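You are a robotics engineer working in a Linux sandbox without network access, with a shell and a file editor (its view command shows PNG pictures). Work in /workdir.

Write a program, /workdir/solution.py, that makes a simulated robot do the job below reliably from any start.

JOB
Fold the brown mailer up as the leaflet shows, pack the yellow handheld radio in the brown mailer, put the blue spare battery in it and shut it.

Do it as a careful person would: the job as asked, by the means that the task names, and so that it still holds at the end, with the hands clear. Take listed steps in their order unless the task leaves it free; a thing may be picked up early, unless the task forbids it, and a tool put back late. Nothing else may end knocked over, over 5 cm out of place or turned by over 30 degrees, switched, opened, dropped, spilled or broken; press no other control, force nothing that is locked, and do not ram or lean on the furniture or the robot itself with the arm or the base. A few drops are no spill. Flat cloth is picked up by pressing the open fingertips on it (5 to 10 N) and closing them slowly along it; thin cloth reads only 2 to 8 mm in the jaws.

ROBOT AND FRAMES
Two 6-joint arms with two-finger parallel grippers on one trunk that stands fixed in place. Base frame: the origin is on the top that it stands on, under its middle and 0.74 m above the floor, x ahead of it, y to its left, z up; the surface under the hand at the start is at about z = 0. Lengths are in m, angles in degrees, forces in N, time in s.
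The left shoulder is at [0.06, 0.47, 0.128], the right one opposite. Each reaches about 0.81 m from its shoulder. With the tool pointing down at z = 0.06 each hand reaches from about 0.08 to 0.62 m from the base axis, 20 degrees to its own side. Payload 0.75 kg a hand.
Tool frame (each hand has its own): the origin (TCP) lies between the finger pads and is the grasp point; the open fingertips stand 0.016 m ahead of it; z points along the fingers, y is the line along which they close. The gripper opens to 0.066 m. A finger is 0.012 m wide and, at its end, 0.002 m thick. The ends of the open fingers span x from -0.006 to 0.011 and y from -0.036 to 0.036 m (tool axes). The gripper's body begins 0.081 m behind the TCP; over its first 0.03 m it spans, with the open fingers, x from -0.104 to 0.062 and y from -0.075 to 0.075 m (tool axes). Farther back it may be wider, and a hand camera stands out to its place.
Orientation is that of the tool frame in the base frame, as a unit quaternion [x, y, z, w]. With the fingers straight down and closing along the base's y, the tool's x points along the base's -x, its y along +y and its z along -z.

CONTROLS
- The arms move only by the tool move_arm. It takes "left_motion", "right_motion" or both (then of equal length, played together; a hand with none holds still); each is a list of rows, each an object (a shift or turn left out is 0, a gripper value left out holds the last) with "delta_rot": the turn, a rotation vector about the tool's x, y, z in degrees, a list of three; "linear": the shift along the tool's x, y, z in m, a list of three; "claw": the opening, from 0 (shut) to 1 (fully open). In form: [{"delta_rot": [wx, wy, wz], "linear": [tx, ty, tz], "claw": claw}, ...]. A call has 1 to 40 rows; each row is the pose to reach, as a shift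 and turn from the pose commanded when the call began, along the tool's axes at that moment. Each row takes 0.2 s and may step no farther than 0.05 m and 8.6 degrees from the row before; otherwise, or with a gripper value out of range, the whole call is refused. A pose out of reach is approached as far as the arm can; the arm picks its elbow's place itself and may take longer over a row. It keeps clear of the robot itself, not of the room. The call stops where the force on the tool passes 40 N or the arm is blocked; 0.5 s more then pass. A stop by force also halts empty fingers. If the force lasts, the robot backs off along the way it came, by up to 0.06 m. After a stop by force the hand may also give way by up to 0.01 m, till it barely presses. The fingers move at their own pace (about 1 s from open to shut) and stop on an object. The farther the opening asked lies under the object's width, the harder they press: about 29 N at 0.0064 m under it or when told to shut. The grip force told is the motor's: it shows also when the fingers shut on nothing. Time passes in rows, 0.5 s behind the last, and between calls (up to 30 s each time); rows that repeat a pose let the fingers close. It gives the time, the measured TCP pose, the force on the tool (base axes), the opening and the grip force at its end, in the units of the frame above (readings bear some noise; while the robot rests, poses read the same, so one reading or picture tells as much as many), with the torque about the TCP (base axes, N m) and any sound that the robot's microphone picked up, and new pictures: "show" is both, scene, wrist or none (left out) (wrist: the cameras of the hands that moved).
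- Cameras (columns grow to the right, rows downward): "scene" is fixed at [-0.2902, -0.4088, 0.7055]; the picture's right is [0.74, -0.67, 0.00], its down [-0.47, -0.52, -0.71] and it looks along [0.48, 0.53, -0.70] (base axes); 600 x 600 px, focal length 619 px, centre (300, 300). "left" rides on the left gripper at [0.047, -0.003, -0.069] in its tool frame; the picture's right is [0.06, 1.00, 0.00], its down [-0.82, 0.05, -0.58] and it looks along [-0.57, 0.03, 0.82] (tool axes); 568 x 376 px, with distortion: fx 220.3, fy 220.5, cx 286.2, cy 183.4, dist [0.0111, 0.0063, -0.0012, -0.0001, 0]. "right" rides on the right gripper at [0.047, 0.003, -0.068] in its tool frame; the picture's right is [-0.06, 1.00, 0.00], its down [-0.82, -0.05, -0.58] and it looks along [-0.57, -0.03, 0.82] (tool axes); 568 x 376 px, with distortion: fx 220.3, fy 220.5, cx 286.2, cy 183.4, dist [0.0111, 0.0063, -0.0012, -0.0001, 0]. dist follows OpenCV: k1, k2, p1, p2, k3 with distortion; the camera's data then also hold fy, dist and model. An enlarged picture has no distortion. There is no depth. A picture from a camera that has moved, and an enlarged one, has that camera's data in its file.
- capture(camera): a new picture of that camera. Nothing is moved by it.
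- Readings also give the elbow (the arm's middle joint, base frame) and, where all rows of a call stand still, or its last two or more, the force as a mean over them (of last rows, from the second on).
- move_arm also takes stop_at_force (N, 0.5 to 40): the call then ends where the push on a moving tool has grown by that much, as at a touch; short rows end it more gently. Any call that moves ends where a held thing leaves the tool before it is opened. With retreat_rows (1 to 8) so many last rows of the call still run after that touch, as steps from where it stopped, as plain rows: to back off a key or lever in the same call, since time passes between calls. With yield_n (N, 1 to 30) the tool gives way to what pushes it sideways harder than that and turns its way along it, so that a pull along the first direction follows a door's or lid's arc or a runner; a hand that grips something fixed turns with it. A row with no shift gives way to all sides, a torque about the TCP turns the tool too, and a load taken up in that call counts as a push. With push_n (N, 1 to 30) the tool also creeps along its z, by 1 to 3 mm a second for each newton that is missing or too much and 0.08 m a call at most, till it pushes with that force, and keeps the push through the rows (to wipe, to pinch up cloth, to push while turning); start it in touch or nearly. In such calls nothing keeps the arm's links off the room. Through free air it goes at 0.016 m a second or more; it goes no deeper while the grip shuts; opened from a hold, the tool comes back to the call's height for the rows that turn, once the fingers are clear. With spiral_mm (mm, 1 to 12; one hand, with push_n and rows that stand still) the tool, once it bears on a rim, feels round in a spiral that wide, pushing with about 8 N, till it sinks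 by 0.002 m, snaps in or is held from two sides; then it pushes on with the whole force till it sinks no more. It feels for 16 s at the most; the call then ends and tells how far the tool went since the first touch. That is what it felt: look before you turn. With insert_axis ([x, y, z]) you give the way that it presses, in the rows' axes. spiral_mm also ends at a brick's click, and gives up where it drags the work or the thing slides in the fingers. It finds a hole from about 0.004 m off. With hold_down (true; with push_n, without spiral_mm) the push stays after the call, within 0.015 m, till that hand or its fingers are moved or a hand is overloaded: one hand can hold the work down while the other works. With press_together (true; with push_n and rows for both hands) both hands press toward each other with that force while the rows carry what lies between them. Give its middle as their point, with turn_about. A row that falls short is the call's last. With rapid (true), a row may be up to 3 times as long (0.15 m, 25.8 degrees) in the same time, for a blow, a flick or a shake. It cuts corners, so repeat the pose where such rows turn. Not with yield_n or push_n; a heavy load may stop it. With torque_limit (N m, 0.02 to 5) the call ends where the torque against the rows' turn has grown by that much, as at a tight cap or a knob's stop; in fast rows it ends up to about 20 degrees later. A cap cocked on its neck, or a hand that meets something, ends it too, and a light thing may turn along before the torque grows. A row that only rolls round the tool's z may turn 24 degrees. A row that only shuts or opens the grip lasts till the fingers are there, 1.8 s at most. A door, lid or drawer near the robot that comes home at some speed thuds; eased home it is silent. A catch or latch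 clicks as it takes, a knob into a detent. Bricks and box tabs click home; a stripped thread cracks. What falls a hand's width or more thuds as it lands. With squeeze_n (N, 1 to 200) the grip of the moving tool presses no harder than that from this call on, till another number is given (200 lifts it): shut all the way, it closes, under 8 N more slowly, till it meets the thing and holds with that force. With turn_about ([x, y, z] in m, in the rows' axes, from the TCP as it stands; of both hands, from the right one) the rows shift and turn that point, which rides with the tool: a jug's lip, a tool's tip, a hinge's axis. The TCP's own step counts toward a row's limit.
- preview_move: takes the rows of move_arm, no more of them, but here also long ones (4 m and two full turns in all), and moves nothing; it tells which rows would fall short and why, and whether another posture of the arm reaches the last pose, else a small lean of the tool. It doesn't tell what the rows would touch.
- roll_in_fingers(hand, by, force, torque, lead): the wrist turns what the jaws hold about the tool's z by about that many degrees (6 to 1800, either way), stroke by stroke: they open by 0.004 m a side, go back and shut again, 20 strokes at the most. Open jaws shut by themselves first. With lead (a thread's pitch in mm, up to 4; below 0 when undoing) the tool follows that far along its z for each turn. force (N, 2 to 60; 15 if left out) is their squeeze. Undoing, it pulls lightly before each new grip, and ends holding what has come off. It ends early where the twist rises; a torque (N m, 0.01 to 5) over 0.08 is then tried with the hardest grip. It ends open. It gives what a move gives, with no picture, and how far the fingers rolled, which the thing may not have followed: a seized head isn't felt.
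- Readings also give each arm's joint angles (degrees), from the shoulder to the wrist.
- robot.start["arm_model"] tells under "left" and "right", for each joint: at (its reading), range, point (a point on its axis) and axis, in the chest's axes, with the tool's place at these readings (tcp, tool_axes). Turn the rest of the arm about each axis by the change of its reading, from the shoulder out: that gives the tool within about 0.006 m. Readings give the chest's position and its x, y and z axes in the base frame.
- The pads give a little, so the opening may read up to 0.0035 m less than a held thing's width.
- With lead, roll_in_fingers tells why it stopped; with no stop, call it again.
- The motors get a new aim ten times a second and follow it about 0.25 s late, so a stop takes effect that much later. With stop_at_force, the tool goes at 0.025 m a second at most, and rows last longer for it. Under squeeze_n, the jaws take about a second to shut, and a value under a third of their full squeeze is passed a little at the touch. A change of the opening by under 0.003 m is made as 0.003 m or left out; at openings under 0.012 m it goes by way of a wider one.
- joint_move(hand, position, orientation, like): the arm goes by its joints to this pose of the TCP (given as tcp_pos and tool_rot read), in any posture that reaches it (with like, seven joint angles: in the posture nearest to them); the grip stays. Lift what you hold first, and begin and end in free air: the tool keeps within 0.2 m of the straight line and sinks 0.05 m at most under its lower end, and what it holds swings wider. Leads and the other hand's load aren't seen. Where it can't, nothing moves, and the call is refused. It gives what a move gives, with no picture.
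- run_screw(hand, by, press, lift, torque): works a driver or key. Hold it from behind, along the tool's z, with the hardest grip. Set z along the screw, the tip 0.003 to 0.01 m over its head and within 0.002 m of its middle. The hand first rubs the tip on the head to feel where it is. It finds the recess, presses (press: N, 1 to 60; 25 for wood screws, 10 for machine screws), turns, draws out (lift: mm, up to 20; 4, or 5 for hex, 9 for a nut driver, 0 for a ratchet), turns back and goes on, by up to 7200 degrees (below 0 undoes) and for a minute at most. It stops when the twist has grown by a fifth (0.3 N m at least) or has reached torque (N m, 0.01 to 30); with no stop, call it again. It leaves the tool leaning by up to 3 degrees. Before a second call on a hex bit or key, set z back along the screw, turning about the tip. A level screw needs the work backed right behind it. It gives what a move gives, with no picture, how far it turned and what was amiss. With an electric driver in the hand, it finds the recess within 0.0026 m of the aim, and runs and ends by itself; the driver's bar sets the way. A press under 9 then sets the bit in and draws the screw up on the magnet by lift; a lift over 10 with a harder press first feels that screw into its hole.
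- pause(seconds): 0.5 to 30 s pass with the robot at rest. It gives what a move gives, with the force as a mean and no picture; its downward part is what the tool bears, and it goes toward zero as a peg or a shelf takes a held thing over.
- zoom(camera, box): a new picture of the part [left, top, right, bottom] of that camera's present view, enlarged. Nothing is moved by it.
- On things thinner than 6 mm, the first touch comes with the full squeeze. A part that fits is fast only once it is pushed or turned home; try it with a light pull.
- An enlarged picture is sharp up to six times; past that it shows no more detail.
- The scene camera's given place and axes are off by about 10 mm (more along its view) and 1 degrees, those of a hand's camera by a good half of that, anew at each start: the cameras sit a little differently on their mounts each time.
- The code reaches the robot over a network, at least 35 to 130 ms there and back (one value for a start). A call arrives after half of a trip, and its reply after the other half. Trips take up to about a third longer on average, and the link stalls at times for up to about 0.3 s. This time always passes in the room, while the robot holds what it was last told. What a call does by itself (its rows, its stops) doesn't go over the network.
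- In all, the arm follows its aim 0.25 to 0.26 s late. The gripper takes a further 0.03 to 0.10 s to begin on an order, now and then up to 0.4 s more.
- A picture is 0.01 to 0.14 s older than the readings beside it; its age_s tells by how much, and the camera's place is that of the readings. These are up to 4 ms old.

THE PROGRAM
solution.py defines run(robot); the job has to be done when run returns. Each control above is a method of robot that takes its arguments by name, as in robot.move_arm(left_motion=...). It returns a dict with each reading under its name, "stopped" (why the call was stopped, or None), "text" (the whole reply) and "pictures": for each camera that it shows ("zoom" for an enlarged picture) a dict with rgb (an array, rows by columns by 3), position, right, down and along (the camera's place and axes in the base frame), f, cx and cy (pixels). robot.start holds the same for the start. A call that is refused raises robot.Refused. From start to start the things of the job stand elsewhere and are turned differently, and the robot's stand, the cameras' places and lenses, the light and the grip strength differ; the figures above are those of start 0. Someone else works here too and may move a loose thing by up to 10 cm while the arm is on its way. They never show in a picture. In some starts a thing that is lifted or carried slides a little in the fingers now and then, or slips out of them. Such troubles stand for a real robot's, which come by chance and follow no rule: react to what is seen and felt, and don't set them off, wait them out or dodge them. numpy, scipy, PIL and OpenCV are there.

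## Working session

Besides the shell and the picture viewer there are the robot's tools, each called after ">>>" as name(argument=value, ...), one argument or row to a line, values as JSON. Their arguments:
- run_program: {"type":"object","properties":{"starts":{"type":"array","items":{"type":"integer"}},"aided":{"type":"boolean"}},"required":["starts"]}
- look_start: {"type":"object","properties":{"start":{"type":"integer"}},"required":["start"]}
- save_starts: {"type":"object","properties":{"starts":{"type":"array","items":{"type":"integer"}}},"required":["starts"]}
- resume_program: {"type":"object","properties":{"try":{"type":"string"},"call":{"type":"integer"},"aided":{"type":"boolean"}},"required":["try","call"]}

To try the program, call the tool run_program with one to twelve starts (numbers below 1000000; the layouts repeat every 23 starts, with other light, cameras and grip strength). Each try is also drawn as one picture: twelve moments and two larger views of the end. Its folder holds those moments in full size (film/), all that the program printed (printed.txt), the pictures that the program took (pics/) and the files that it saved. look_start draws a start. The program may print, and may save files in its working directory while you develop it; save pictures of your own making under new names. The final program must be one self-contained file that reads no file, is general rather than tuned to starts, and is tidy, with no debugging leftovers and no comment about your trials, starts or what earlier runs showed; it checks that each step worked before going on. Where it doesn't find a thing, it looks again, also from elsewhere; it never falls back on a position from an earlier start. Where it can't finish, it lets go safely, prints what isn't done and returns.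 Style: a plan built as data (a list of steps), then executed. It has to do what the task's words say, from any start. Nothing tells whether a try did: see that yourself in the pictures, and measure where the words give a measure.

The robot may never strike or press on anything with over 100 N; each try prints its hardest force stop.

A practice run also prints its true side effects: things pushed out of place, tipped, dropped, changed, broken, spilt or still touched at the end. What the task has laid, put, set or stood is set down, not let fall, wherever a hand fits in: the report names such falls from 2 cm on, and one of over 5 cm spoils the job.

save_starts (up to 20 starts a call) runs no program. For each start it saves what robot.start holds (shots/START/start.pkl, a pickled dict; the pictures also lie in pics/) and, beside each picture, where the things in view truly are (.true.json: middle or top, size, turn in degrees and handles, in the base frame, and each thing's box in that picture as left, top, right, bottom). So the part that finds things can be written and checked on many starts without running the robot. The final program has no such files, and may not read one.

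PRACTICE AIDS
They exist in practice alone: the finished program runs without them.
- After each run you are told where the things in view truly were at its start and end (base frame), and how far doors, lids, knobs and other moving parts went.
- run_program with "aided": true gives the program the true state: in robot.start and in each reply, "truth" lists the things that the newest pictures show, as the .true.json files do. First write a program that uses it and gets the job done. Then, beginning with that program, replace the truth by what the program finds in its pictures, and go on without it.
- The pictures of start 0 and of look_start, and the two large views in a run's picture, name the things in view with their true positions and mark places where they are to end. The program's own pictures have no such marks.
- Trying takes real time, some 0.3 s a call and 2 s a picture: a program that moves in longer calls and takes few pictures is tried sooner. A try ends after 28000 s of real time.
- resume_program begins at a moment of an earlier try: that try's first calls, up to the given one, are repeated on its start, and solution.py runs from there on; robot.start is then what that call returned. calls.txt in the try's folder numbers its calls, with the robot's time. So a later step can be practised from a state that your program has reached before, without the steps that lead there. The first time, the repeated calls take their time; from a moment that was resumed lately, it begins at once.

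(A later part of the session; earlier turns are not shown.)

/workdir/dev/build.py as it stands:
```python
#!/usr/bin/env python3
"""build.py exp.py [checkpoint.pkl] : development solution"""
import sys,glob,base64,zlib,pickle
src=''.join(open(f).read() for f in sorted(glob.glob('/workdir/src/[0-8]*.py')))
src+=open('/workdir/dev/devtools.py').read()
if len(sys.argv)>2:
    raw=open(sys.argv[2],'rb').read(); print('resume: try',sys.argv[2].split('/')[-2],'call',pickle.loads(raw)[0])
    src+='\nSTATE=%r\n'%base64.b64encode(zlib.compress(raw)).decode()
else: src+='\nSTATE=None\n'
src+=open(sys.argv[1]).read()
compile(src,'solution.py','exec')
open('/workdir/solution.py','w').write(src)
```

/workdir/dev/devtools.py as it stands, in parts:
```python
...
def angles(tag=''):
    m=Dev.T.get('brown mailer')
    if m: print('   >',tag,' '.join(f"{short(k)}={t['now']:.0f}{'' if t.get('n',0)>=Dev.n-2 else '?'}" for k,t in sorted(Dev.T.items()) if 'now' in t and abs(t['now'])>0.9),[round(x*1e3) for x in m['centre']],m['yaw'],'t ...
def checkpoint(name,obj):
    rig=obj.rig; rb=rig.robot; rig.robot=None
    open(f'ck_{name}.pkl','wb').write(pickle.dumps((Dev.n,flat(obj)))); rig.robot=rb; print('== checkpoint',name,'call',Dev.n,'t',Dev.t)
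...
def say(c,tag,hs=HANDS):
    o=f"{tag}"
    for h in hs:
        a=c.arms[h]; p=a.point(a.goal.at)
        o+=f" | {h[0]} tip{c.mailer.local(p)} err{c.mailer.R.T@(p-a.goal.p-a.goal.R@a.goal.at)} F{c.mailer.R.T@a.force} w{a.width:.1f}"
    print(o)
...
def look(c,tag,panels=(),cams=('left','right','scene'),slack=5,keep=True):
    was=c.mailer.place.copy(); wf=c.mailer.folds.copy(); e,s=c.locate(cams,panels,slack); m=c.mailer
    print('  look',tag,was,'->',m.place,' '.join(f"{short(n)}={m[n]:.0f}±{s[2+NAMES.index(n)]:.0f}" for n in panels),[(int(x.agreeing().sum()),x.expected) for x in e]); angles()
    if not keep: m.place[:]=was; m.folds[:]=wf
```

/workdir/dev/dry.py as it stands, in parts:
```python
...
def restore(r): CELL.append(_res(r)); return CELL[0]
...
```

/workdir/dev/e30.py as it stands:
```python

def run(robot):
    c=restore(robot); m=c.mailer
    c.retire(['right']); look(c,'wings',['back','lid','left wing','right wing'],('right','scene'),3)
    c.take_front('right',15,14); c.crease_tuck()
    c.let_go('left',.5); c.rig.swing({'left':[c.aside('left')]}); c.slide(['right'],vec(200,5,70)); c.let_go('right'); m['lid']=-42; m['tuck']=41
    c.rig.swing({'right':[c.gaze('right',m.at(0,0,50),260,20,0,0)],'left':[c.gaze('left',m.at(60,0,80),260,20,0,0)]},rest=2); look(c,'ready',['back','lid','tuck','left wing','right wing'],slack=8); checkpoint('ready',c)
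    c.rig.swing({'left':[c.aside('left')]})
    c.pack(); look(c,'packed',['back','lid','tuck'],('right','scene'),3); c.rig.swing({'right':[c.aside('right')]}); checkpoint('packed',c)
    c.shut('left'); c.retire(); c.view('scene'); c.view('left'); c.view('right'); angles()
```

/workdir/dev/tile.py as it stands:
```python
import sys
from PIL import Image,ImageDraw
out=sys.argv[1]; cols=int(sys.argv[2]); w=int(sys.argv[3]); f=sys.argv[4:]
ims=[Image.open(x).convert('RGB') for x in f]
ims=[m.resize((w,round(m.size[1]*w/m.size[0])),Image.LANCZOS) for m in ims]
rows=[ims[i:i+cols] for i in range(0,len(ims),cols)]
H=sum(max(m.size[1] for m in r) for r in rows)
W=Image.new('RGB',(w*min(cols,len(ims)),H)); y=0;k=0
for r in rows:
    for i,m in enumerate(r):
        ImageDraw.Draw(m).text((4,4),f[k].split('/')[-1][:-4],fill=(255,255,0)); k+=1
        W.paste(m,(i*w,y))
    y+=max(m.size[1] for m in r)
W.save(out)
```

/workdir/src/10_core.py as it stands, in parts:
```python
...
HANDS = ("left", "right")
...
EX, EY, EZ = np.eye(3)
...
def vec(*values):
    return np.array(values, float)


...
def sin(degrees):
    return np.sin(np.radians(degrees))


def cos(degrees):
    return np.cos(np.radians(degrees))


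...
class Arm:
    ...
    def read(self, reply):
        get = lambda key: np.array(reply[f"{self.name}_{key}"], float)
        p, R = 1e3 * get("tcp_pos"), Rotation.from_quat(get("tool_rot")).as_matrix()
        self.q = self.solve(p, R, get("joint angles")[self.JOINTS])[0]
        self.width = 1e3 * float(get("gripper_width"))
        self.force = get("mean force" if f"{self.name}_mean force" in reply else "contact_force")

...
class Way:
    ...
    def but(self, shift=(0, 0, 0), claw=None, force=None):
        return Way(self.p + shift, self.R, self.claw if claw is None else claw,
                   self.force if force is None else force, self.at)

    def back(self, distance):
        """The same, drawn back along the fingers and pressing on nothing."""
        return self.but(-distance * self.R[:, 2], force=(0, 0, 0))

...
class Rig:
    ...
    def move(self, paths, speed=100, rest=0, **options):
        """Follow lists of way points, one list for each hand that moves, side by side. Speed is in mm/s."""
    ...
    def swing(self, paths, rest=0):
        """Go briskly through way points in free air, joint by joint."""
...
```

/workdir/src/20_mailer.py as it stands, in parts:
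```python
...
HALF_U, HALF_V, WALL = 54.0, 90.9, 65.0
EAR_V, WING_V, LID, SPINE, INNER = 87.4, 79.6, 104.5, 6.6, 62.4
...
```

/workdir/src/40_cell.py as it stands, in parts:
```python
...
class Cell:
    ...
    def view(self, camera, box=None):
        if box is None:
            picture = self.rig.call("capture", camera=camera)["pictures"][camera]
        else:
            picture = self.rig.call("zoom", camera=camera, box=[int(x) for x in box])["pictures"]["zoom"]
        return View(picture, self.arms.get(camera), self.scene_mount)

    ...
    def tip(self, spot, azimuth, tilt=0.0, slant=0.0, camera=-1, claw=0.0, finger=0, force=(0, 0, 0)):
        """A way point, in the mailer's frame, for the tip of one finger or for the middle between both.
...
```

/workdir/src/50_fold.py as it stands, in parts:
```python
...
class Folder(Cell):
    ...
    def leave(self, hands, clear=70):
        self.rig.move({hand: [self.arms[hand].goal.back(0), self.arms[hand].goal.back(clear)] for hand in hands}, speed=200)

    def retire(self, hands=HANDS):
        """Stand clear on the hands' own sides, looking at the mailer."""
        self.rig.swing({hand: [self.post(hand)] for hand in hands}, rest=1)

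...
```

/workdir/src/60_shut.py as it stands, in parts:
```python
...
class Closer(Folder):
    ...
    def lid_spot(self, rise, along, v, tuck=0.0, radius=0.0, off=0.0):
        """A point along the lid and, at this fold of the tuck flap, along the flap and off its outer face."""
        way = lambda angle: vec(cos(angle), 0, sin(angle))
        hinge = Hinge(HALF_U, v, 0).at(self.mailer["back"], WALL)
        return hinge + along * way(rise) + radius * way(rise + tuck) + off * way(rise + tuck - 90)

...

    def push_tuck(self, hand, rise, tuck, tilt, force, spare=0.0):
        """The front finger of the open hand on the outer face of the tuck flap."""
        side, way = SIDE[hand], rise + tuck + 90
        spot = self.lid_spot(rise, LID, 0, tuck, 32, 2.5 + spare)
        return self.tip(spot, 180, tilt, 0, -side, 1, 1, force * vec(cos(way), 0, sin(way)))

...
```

View /workdir/tmp/a.png

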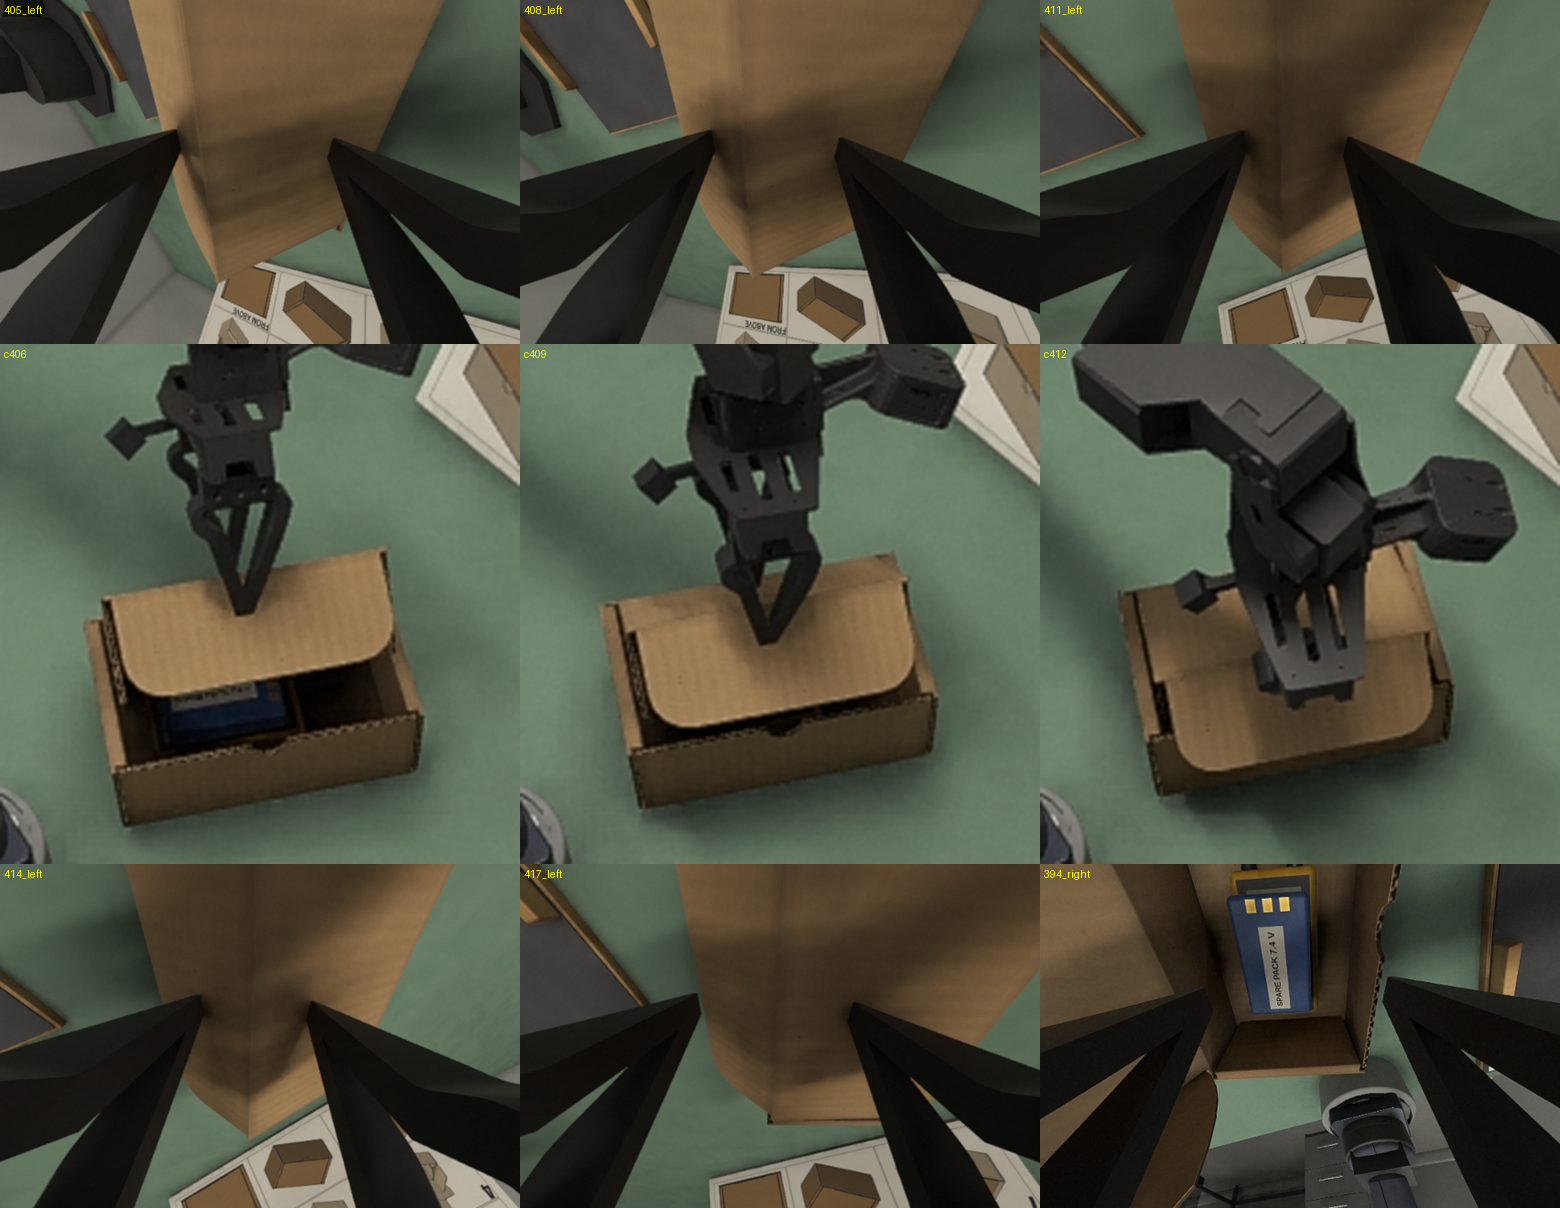

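```bash
cd /workdir && python3 - <<'E'
s=open('src/60_shut.py').read()
s=s[:s.index("    def push_tuck")]
s+='''    def push_tuck(self, hand, rise, tuck, tilt, claw, force=0.0, way=None, spare=0.0):
        """The front finger on the outer face of the tuck flap, pushing square to it or in the given direction."""
        way = rise + tuck + 90 if way is None else way
        spot = self.lid_spot(rise, LID, 0, tuck, 34, 2.5 + spare)
        return self.tip(spot, 180, tilt, 0, -1, claw, 1, force * vec(cos(way), 0, sin(way)))

    def press_lid(self, hand, rise, tilt, force):
        """The rear finger of the open hand on the middle of the lid."""
        return self.tip(self.lid_spot(rise, 62, 0, off=2), 180, tilt, 0, -1, 1, -1, (0, 0, -force))

    def tip_lid(self):
        """Bring the lid forward over the box by bearing down on its tuck flap."""
        mailer, rig = self.mailer, self.rig
        rise, tuck = mailer["back"] + mailer["lid"], mailer["tuck"]
        finger = lambda *step, **more: self.push_tuck("left", *step, **more)
        first = finger(rise, tuck, -18, 0, spare=12)
        rig.swing({"left": [first.back(50).but(20 * EZ), first.back(35)]})
        mailer["lid"], mailer["tuck"] = 132 - mailer["back"], 66
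        rig.move({"left": [first, finger(rise, tuck, -18, 0, 1)] + [finger(rise, tuck, tilt, 0, force) for rise, tuck, tilt, force in (
            (62, 56, -18, 2), (75, 64, -15, 3), (95, 70, -15, 3.5), (115, 70, -15, 3.5), (132, 66, -15, 3.5))]}, speed=80, rest=1)
        say(self, 'over', ['left']); self.view('left'); angles()
        mailer["lid"], mailer["tuck"] = 100 - mailer["back"], 45
        rig.move({"left": [finger(115, 55, -15, 0), finger(95, 40, -20, 0), finger(95, 40, -25, 0).but(mailer.R @ vec(50, 0, 30))]}, speed=150)

    def shut(self):
        mailer, rig = self.mailer, self.rig
        stop = self.tip((HALF_U + 3, 0, 48), 180, -38, 0, -1)
        behind = mailer.R @ EX
        finger = lambda *step, **more: self.push_tuck("right", *step, **more)
        rig.swing({"left": [stop.back(110).but(20 * behind), stop.but(20 * behind).back(20)]}, rest=1)
        look(self, 'over', ['back', 'lid', 'tuck'], ('right', 'scene'), 5)
        stop = self.tip((HALF_U + 3, 0, 48), 180, -38, 0, -1)
        rise, tuck = mailer["back"] + mailer["lid"], mailer["tuck"]
        first = finger(rise, tuck, 10, 0.68, spare=10)
        rig.swing({"right": [first.back(60), first.back(25)]})
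        rig.move({"left": [stop.but(8 * behind), stop], "right": [first, first]}, speed=60, rest=1)
        say(self, 'ready'); self.view('right'); angles()
        for steps in (((rise, tuck, 10, 1), (max(rise, 116), 62, 14, 3), (max(rise, 127), 82, 18, 5)), ((max(rise, 132), 100, 22, 7), (138, 116, 24, 8)), ((147, 118, 24, 8),), ((156, 112, 24, 8),)):
            mailer["lid"], mailer["tuck"] = steps[-1][0] - mailer["back"], steps[-1][1]
            ways = [finger(rise, tuck, tilt, 0.68, force, rise + 175) for rise, tuck, tilt, force in steps]
            rig.move({"right": ways, "left": [stop.but(force=-0.6 * max(0, way.force @ behind) * behind) for way in ways]}, speed=50, rest=1)
            say(self, f'push {steps[-1]}'); self.view('right'); self.view('scene'); angles()
        checkpoint('entered', self)
        mailer["lid"], mailer["tuck"] = 90, 90
        rig.move({"right": [self.press_lid("right", *step) for step in ((159, 18, 5), (170, 8, 8), (180, 0, 10))], "left": [stop]}, speed=50, rest=2)
        say(self, 'down'); self.view('right'); self.view('scene'); angles()
        checkpoint('down', self)
        rig.move({"right": [self.press_lid("right", 180, 0, 22)]}, speed=50, rest=4)
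        say(self, 'pressed'); self.view('right'); angles()
        self.leave(HANDS, 60)
        self.view('right'); angles()
'''
open('src/60_shut.py','w').write(s)
open('dev/e31.py','w').write('''
def run(robot):
    c=restore(robot); m=c.mailer
    c.tip_lid(); c.rig.swing({'right':[c.tip((-90,0,190),180,10,0,-1,claw=1)]}); c.shut(); c.retire(); c.view('scene'); c.view('left'); c.view('right'); angles()
''')
E
python3 dev/build.py dev/e31.py runs/050_start14/ck_packed.pkl && python3 dev/dry.py -v | grep -v '^look\|^\[\]\|^survey\|^in box'
cat > dev/log.sh <<'E'
#!/bin/bash
cut -c1-${2:-230} /workdir/runs/$1/log.txt | sed 's/Lbe=90?* //; s/Lfe=90?* //; s/Rbe=90?* //; s/Rfe=90?* //; s/Linner=9.?* //; s/Louter=90?* //; s/Ltop=\(89\|90\)?* //; s/Rinner=\(9.\|10.\)?* //; s/Router=90?* //; s/Rtop=\(7[89]\|89\|90\)?* //'
E
chmod +x dev/log.sh
```

```text
resume: try 050_start14 call 345
  2s tip_lid run 7 {} l[54 -2 93 12 79 29]
  6s tip_lid run 19 {} l[74 25 71  6 71 48]
  8s tip_lid run 6 {} l[59  2 89 17 73 32]
  10s run 8 {} r[ 74   1  94   3  75 102]
  12s shut run 6 {} l[ 51   8 120  47  43  -8]
  14s shut run 6 {} r[ 72  29  45   3  95 100]
  16s shut run 5 {} l[ 56  13 117  48  39  -6] r[ 72  29  50   3  90 100]
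  18s shut run 11 {} r[ 73  11  91   2  60 102] l[ 56  13 117  48  39  -6]
  20s shut run 5 {} r[ 74   9 100   0  46 103] l[ 56  13 117  48  39  -6]
  21s shut run 3 {} r[ 74  10 103   0  43 103] l[ 56  13 117  48  39  -6]
  22s shut run 3 {} r[ 74  10 106   0  40 104] l[ 56  13 117  48  39  -6]
  25s shut run 8 {} r[ 73  22  87   4  70 100] l[ 56  13 117  48  39  -6]
  26s shut run 6 {} r[ 73  22  87   4  70 100]
  28s leave shut 3 {} l[ 51   5 118  42  47  -2] r[ 73  19  80   4  81 100]
  30s retire run 10 {} l[ 62  -8 109   2  68 -32] r[ 60  -8 108  10  69 -25]
time 30
```

>>> resume_program(
  try="050_start14",
  call=345,
  aided=true,
)

```text
start 14: the program ran to its end; ended at 558 s after 34 calls; force stops 0; side effects: none; picture: runs/051_start14/film.png
truly, at the start (base frame, m): brown mailer middle [0.156, 0.147, 0.002], turned -92.0 degrees; yellow handheld radio middle [0.136, -0.223, 0.021], turned -86.0 degrees; brown mailer inside top [0.16, 0.147, 0.003], turned -92.0 degrees; blue spare battery middle [0.035, -0.221, 0.019], turned -93.0 degrees; brown mailer lid middle [0.327, 0.141, 0.002], turned to -0.0 degrees (shut 90.0, open 0.0); brown mailer back wall middle [0.242, 0.144, 0.002], turned to -0.0 degrees (shut 90.0, open 0.0); brown mailer left lid wing middle [0.331, 0.244, 0.002], turned to 0.0 degrees (shut 90.0, open 0.0); brown mailer left back ear middle [0.245, 0.255, 0.002], turned to 0.0 degrees (shut 90.0, open 0.0); brown mailer tuck flap middle [0.408, 0.138, 0.002], turned to -0.0 degrees (shut 90.0, open 0.0); brown mailer right lid wing middle [0.323, 0.037, 0.002], turned to 0.0 degrees (shut 90.0, open 0.0); brown mailer right back ear middle [0.237, 0.033, 0.002], turned to 0.0 degrees (shut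 90.0, open 0.0); brown mailer left outer wall middle [0.161, 0.271, 0.002], turned to -0.0 degrees (shut 90.0, open 0.0); brown mailer left wall top middle [0.162, 0.307, 0.002], turned to 0.0 degrees (shut 90.0, open 0.0); brown mailer right inner wall middle [0.148, -0.047, 0.002], turned to 0.0 degrees (shut 90.0, open 0.0); mailer leaflet middle [0.565, -0.026, 0.133], turned -82.0 degrees; brown mailer right outer wall middle [0.151, 0.024, 0.002], turned to -0.0 degrees (shut 90.0, open 0.0)
truly, at the end (base frame, m): brown mailer middle [0.2, -0.001, 0.002], turned -21.0 degrees; brown mailer right wall top middle [0.282, -0.032, 0.067], turned to 78.2 degrees (shut 90.0, open 0.0); brown mailer front wall middle [0.18, -0.051, 0.034], turned to 89.3 degrees (shut 90.0, open 0.0); brown mailer tuck flap middle [0.182, -0.049, 0.033], turned to 88.1 degrees (shut 90.0, open 0.0); brown mailer back wall middle [0.219, 0.049, 0.034], turned to 91.0 degrees (shut 90.0, open 0.0); brown mailer lid middle [0.2, 0.0, 0.064], turned to 91.5 degrees (shut 90.0, open 0.0); brown mailer left wall top middle [0.118, 0.031, 0.067], turned to 88.7 degrees (shut 90.0, open 0.0); brown mailer right lid wing middle [0.274, -0.027, 0.04], turned to 92.1 degrees (shut 90.0, open 0.0); brown mailer right inner wall middle [0.278, -0.031, 0.036], turned to 101.1 degrees (shut 90.0, open 0.0); brown mailer right outer wall middle [0.285, -0.033, 0.034], turned to 89.7 degrees (shut 90.0, open 0.0); brown mailer left lid wing middle [0.126, 0.029, 0.04], turned to 90.8 degrees (shut 90.0, open 0.0); brown mailer left inner wall middle [0.122, 0.029, 0.035], turned to 90.6 degrees (shut 90.0, open 0.0); brown mailer left outer wall middle [0.115, 0.032, 0.034], turned to 89.6 degrees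 (shut 90.0, open 0.0); black job board middle [0.08, -0.22, 0.012], turned -89.0 degrees; mailer leaflet middle [0.567, -0.027, 0.133], turned -82.0 degrees; duster middle [0.352, 0.551, 0.018], its own corners [[0.282, 0.526, 0.001], [0.23, 0.578, 0.007], [0.5, 0.557, 0.001], [0.378, 0.436, 0.001]], 28% lying open
truly, parts that move: brown mailer lid turns from 90 (shut) to 0 (open) degrees: -0 at the start, -73.4 to 91.5 on the way, 91.5 at the end; brown mailer back wall turns from 90 (shut) to 0 (open) degrees: -0 at the start, -0 to 91.2 on the way, 91 at the end; brown mailer left lid wing turns from 90 (shut) to 0 (open) degrees: 0 at the start, 0 to 90.9 on the way, 90.8 at the end; brown mailer left back ear turns from 90 (shut) to 0 (open) degrees: 0 at the start, 0 to 0 on the way, 0 at the end; brown mailer tuck flap turns from 90 (shut) to 0 (open) degrees: -0 at the start, -0 to 117.4 on the way, 88.1 at the end; brown mailer right lid wing turns from 90 (shut) to 0 (open) degrees: 0 at the start, 0 to 92.3 on the way, 92.1 at the end; brown mailer right back ear turns from 90 (shut) to 0 (open) degrees: 0 at the start, 0 to 0 on the way, 0 at the end; brown mailer left outer wall turns from 90 (shut) to 0 (open) degrees: -0 at the start, -0 to 89.6 on the way, 89.6 at the end
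```

```bash
cd /workdir && dev/log.sh 051_start14; ls runs/051_start14/pics | grep png | tr '\n' ' '
```

```text
over | l tip[-45.9   1.9 133.4] err[ 1.3  1.9 -2.6] F[ 5.2  4.  -0.5] w0.0
   >  back=90 front=89 Lwing=91 lid=44 Rwing=92 tuck=72 [202, 4, 2] -21.0 tilt 0
  look over [197.2   1.3  68.8] -> [197.2   1.7  69. ] back=92±1 lid=4±2 tuck=45±10 [(42, 60), (164, 345)]
   >  back=90 front=89 Lwing=91 lid=7 Rwing=92 tuck=57 [202, 4, 2] -21.0 tilt 0
ready | l tip[57.7  0.  47.6] err[ 0.7  0.  -0.4] F[3.5 2.8 2. ] w0.0 | r tip[ 23.    0.3 197.8] err[ 0.7  0.3 -3.7] F[9.8 0.7 3.4] w44.9
   >  back=90 front=89 Lwing=91 lid=7 Rwing=92 tuck=57 [202, 4, 2] -21.0 tilt 0
push (127, 82, 18, 5) | l tip[54.8  0.9 48.7] err[-2.2  0.9  0.7] F[ 2.3  0.7 -0.3] w0.0 | r tip[-42.   -1.2 131. ] err[-0.3 -1.2 -4.6] F[ 3.5 -0.1  3.3] w45.2
   >  back=90 front=89 Lwing=91 lid=41 Rwing=92? tuck=80 [202, 4, 2] -21.0 tilt 0
push (138, 116, 24, 8) | l tip[54.6  0.7 48.6] err[-2.4  0.7  0.6] F[3.4 1.6 0.4] w0.0 | r tip[-37.9  -0.6  98.8] err[-0.6 -0.6 -5.6] F[-4.   0.1  4.2] w45.6
   >  back=90 front=89 Lwing=91 lid=54 Rwing=92? tuck=116 [202, 4, 2] -21.0 tilt 0
push (147, 118, 24, 8) | l tip[54.6  0.9 48.7] err[-2.4  0.9  0.7] F[ 4.7  2.6 -0.1] w0.0 | r tip[-40.9  -0.6  86.2] err[ 0.  -0.6 -3.5] F[-2.3 -0.8  3.3] w45.6
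   >  back=90 front=89 Lwing=91 lid=63 Rwing=92? tuck=117 [202, 4, 2] -21.0 tilt 0
push (156, 112, 24, 8) | l tip[54.4  1.  48.9] err[-2.6  1.   0.9] F[ 5.7  3.3 -0.1] w0.0 | r tip[-43.5  -0.5  75.6] err[ 3.5 -0.5  0.5] F[-1.  -0.6  3.1] w44.9
   >  back=91 front=89 Lwing=91 lid=64 Rwing=92? tuck=115 [202, 4, 2] -21.0 tilt 0
== checkpoint entered call 368 t 548.6
down | l tip[54.7  1.5 48.5] err[-2.3  1.5  0.5] F[ 1.4  2.3 -0.1] w0.0 | r tip[-11.4   0.3  65.6] err[-1.6  0.3 -2.9] F[-5.3 -0.3  8.7] w65.5
   >  back=91 front=89 Lwing=91 lid=92 Rwing=92 tuck=88 [200, -1, 2] -21.0 tilt 0
== checkpoint down call 371 t 551.2
pressed | l tip[54.6  1.2 48.7] err[-2.4  1.2  0.7] F[1.1 2.1 0.4] w0.0 | r tip[-11.2   0.5  65.4] err[-1.3  0.5 -3.1] F[-3.3  0.1 23.9] w65.1
   >  back=91 front=89 Lwing=91 lid=92 Rwing=92 tuck=88 [200, -1, 2] -21.0 tilt 0
   >  back=91 front=89 Lwing=91 lid=92 Rwing=92 tuck=88 [200, -1, 2] -21.0 tilt 0
   >  back=91 front=89 Lwing=91 lid=92 Rwing=92 tuck=88 [200, -1, 2] -21.0 tilt 0
404_left.png 409_right.png 410_scene.png 413_right.png 415_right.png 416_scene.png 418_right.png 419_scene.png 421_right.png 422_scene.png 424_right.png 425_scene.png 427_right.png 428_scene.png 430_right.png 432_right.png 434_scene.png 435_left.png 436_right.png 
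```

```bash
cd /workdir && P=runs/051_start14/pics; python3 - <<'E'
from PIL import Image
P='/workdir/runs/051_start14/pics/'
for n in (410,422,425,434):
    Image.open(P+f'{n}_scene.png').crop((190,130,390,330)).save(f'/workdir/tmp/c{n}.png')
E
python3 dev/tile.py tmp/a.png 3 500 tmp/c410.png tmp/c425.png tmp/c434.png $P/409_right.png $P/424_right.png $P/435_left.png; grep -i "heard\|click" runs/051_start14/calls.txt | tail -5; tail -12 runs/051_start14/calls.txt | cut -c1-200
```

```text
368 548.9 s capture
369 551.2 s move_arm
370 551.4 s capture
371 551.5 s capture
372 553.4 s move_arm
373 553.6 s capture
374 554.9 s move_arm
375 555.0 s capture
376 557.7 s move_arm
377 557.8 s capture
378 558.0 s capture
379 558.1 s capture
```

View /workdir/tmp/a.png

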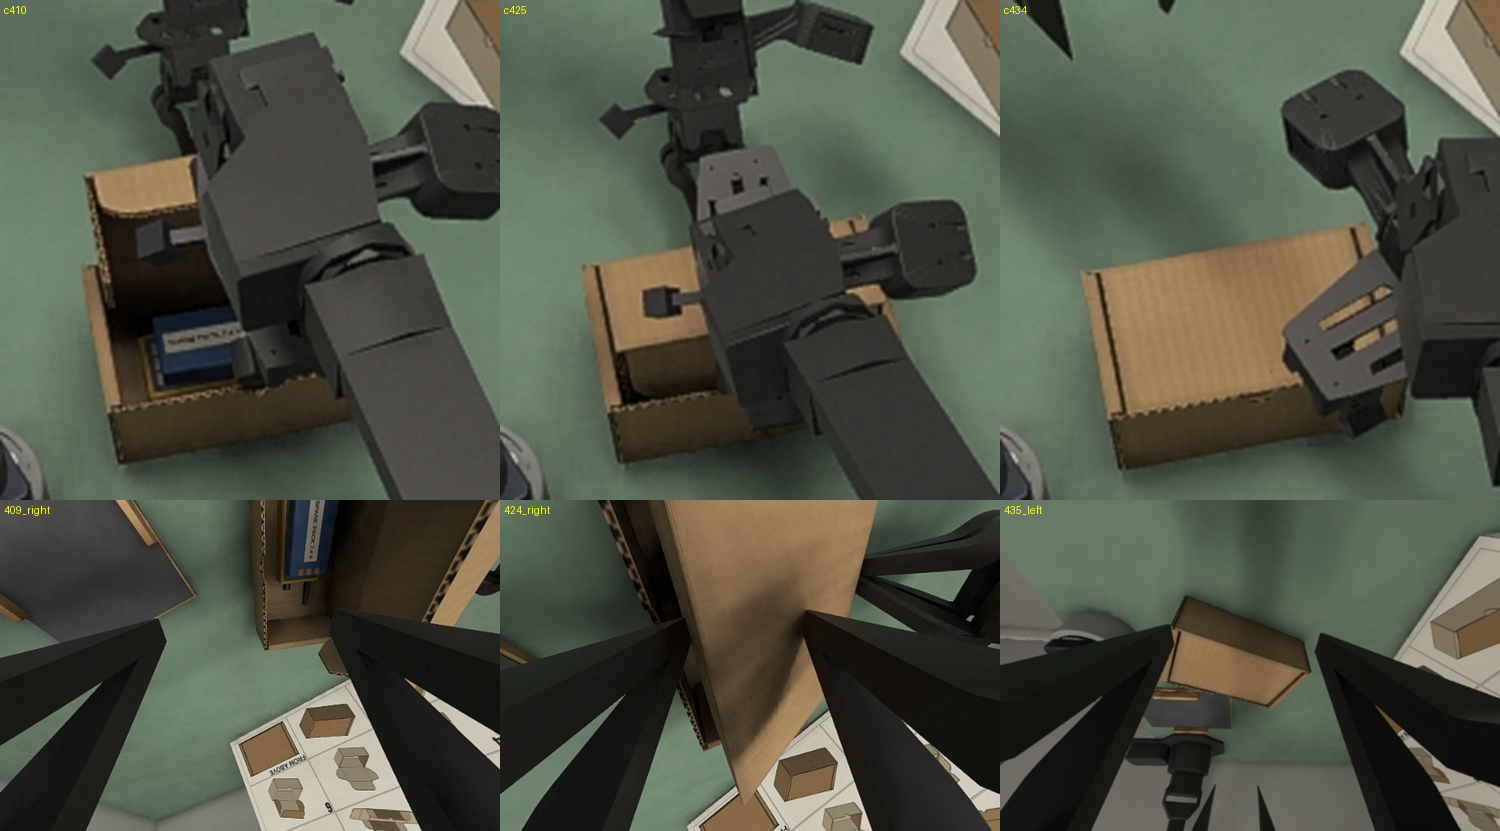

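```bash
cd /workdir && cp -r src tmp/src_v1 && for s in 14 1 7 21; do echo "## $s"; grep -A1 "look" runs/038_start$s/log.txt | cut -c1-170 | grep -v '^--'; done; grep -h "!!" runs/04[5-7]_start14/log.txt runs/039_start14/log.txt | cut -c1-220 | head -20
```

```text
## 14
## 1
## 7
## 21
   !! 193 ['heard: click, click']
   !! 236 ['heard: click, click']
   !! 160 ['stopped in row 12 (right hand): the held thing left the tool; the commanded pose is now the measured one']
   !! 163 ['stopped in row 2 (right hand): the held thing left the tool; the commanded pose is now the measured one']
   !! 203 ['stopped in row 12 (left hand): the held thing left the tool; the commanded pose is now the measured one']
   !! 206 ['stopped in row 2 (left hand): the held thing left the tool; the commanded pose is now the measured one']
grep: runs/038_start14/log.txt: No such file or directory
grep: runs/038_start1/log.txt: No such file or directory
grep: runs/038_start7/log.txt: No such file or directory
grep: runs/038_start21/log.txt: No such file or directory
```

```bash
cd /workdir && for s in 14 1 7 21; do echo "## $s"; grep -A1 "look\|calib" runs/038_start$s/printed.txt | cut -c1-190 | grep -v '^--'; done; sed -n '/== checkpoint lid/,$p' runs/038_start21/printed.txt | cut -c1-200 | head -20
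```

```text
## 14
calib [152.9 145.   -2.3] [(383, 424), (259, 388), (202, 275), (152, 220), (212, 368), (230, 337), (341, 367), (264, 378), (183, 265), (168, 242), (240, 356), (212, 316), (460, 517)] [0.3 0.
[-1.  -0.1 -0.4  3.9  1.2  1.7] [ 2.  -3.7  7.1 -0.4  0.4  0.2]
== checkpoint calib call 29 t 54.9
grip | l tip[ 84.4 100.    4.6] err[-0.6  0.   1.1] F[ 0.3  1.7 17.2] w0.0 | r tip[  86.2 -100.4    6.5] err[ 1.2 -0.4  3. ] F[-1.2 -7.2 12.3] w0.0
  look dragged [160.4 145.  -38.7] -> [157.3 142.  -34.1]  [(337, 491), (308, 385), (334, 517)]
   >   [161, 144, 2] -124.0 tilt 0
  look cracked [156.9 142.3 -34.1] -> [160.9 146.9 -35.5] front=7±1 [(114, 240)]
   >  front=7 [164, 148, 2] -125.0 tilt 0
  look lid [165. 180. -15.] -> [165.2 179.1 -15.8] back=1±0 lid=37±1 tuck=-0±1 [(89, 202), (298, 405)]
   >  front=81 Lfe=-1 lid=38 Rfe=-1? tuck=1 [168, 182, 2] -106.0 tilt 0
  look back [215. 138.   0.] -> [213.3 139.3  -0.3] front=85±0 back=72±1 lid=-47±1 tuck=-0±3 [(141, 451), (291, 475)]
   >  back=72 front=87 Lfe=-1? lid=-48 Rfe=-1 tuck=1? [216, 142, 2] -90.0 tilt 0
## 1
calib [117.4 177.1  15.9] [(333, 384), (293, 374), (238, 283), (165, 245), (245, 363), (297, 347), (324, 397), (302, 398), (226, 281), (125, 231), (277, 378), (274, 354), (464, 517)] [0.3 0.
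[ 0.6 -0.1 -0.1 -1.4 -0.3 -0.5] [ 5.  -4.6 12.9  0.7 -0.1 -0.1]
== checkpoint calib call 29 t 56.4
grip | l tip[ 83.9 100.8   3.7] err[-1.1  0.8  0.2] F[-0.6  3.2 17.9] w0.0 | r tip[  85.7 -100.9    7.8] err[ 0.7 -0.9  4.3] F[ -6.7 -10.4  11.8] w0.0
  look dragged [159.5 146.1 -39.5] -> [155.5 141.9 -34.3]  [(356, 492), (341, 417), (396, 517)]
   >   [155, 141, 2] -124.0 tilt 0
  look cracked [155.5 141.9 -34.3] -> [158.1 147.1 -35.1] front=8±1 [(104, 234)]
   >  front=9 [158, 147, 2] -125.0 tilt 0
  look lid [165. 180. -15.] -> [165.6 180.9 -15.3] back=1±0 lid=37±1 tuck=5±4 [(79, 190), (444, 559)]
   >  front=82 Lfe=-1 lid=39 Rfe=-1? [165, 180, 2] -105.0 tilt 0
  look back [215. 138.   0.] -> [211.7 137.4  -0.5] front=86±0 back=71±0 lid=-48±1 tuck=6±9 [(177, 461), (393, 561)]
   >  back=71 front=87 Lbe=-1 Lfe=-1 lid=-47? Rbe=-1 Rfe=-1 tuck=1? [212, 137, 2] -90.0 tilt 0
## 7
calib [143.6 130.2  32.6] [(319, 393), (233, 340), (226, 282), (200, 263), (190, 322), (253, 347), (347, 417), (353, 423), (238, 285), (166, 224), (314, 393), (256, 355), (509, 517)] [0.3 0.
[ 0.5 -0.  -0.2 -0.3  3.  -5.9] [-0.8  4.6 -0.6  0.4 -0.3 -0. ]
== checkpoint calib call 29 t 55.1
grip | l tip[ 86.1 101.4   3.7] err[1.1 1.4 0.2] F[ 1.3  1.2 16.2] w0.0 | r tip[  85.5 -101.2    7.8] err[ 0.5 -1.2  4.3] F[-7.4 -7.4 10.3] w0.0
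  look dragged [159.3 143.3 -38.7] -> [155.6 131.  -28.1]  [(329, 492), (343, 429), (374, 517)]
   >   [165, 131, 2] -118.0 tilt 0
  look cracked [155.2 131.2 -28.1] -> [158.8 136.5 -28.9] front=10±1 [(114, 236)]
   >  front=10 [167, 135, 2] -119.0 tilt 0
  look lid [165. 180. -15.] -> [164.4 180.  -15.6] back=1±0 lid=37±1 tuck=1±1 [(112, 218), (345, 404)]
   >  front=82 Lfe=-1 lid=38 Rfe=-1? tuck=1 [174, 180, 2] -106.0 tilt 0
  look back [215. 138.   0.] -> [213.2 140.2  -0.4] front=85±0 back=70±0 lid=-47±1 tuck=-0±6 [(195, 445), (325, 470)]
   >  back=71 front=88 Lbe=-1 Lfe=-1? lid=-48 Rbe=-1 Rfe=-1 tuck=1? [223, 141, 2] -91.0 tilt 0
## 21
calib [148.4  96.5  -4.7] [(360, 399), (265, 376), (205, 266), (149, 223), (254, 365), (233, 329), (366, 393), (274, 382), (211, 267), (149, 236), (248, 367), (219, 317), (421, 517)] [0.3 0.
[-0.3 -0.5  0.   2.7  1.   4.5] [-2.1 -2.1  8.9  0.7  0.3  0.2]
== checkpoint calib call 29 t 54.2
grip | l tip[85.  98.9  4.4] err[-0.  -1.1  0.9] F[ 0.6  0.7 12.3] w0.0 | r tip[ 85.1 -99.1   6.6] err[0.1 0.9 3.1] F[-0.7 -7.3 11.1] w0.0
  look dragged [156.9 140.8 -38.2] -> [155.7 127.9 -31.6]  [(352, 495), (302, 392), (381, 517)]
   >   [161, 130, 2] -121.0 tilt 0
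  look cracked [155.7 127.9 -31.6] -> [158.6 128.9 -32.7] front=7±1 [(107, 237)]
   >  front=8 [163, 133, 2] -122.0 tilt 0
  look lid [165. 180. -15.] -> [164.8 180.8 -15.1] back=1±1 lid=36±1 tuck=0±1 [(90, 209), (295, 421)]
   >  front=81 Lfe=-1 lid=37 Rfe=-1? tuck=1 [170, 184, 2] -104.0 tilt 0
== checkpoint lid call 73 t 124.9
steered | l tip[34.8 39.9  4. ] err[-3.6  0.6  0.5] F[-2.5 -0.2 21.8] w0.0 | r tip[ 92.7 -41.6 119.2] err[-1.7  0.4 -1.1] F[ 7.9  4.2 -0.7] w2.4
   >  back=76 front=81 Lfe=-1 lid=-10 Rfe=-1? tuck=1 [170, 185, 2] -104.0 tilt 0
steered | l tip[34.6 39.6  4. ] err[-3.7  0.3  0.5] F[-1.4 -0.2 20.9] w0.0 | r tip[127.1 -42.8 102.6] err[-5.1 -0.8  1.4] F[-0.7 -1.5  0.7] w1.9
   >  back=50 front=81 Lfe=-1 lid=6 Rfe=-1? tuck=1 [170, 185, 2] -105.0 tilt 0
   !! 80 ['stopped in row 4 (left hand): the force on the tool passed its limit at 61 N (the readings are from after the stop); the commanded pose is now the measured one']
Traceback (most recent call last):
  File "solution.py", line 1072, in run
    c.break_back(); c.take_front('left'); c.raise_back(); c.rig.swing({'right':[c.tip((130,-220,170),0,10,-25)]})
                    ~~~~~~~~~~~~^^^^^^^^
  File "solution.py", line 880, in take_front
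    self.rig.move({hand: [way, way.but(claw=0), way.but(claw=0), self.pinch_front(hand, 86, slant=20)]}, rest=1)
    ~~~~~~~~~~~~~^^^^^^^^^^^^^^^^^^^^^^^^^^^^^^^^^^^^^^^^^^^^^^^^^^^^^^^^^^^^^^^^^^^^^^^^^^^^^^^^^^^^^^^^^^^^^^^
  File "solution.py", line 246, in move
    self.play({hand: rows + rows[-1:] * rest for hand, rows in aims.items()}, **options)
    ~~~~~~~~~^^^^^^^^^^^^^^^^^^^^^^^^^^^^^^^^^^^^^^^^^^^^^^^^^^^^^^^^^^^^^^^^^^^^^^^^^^^
```

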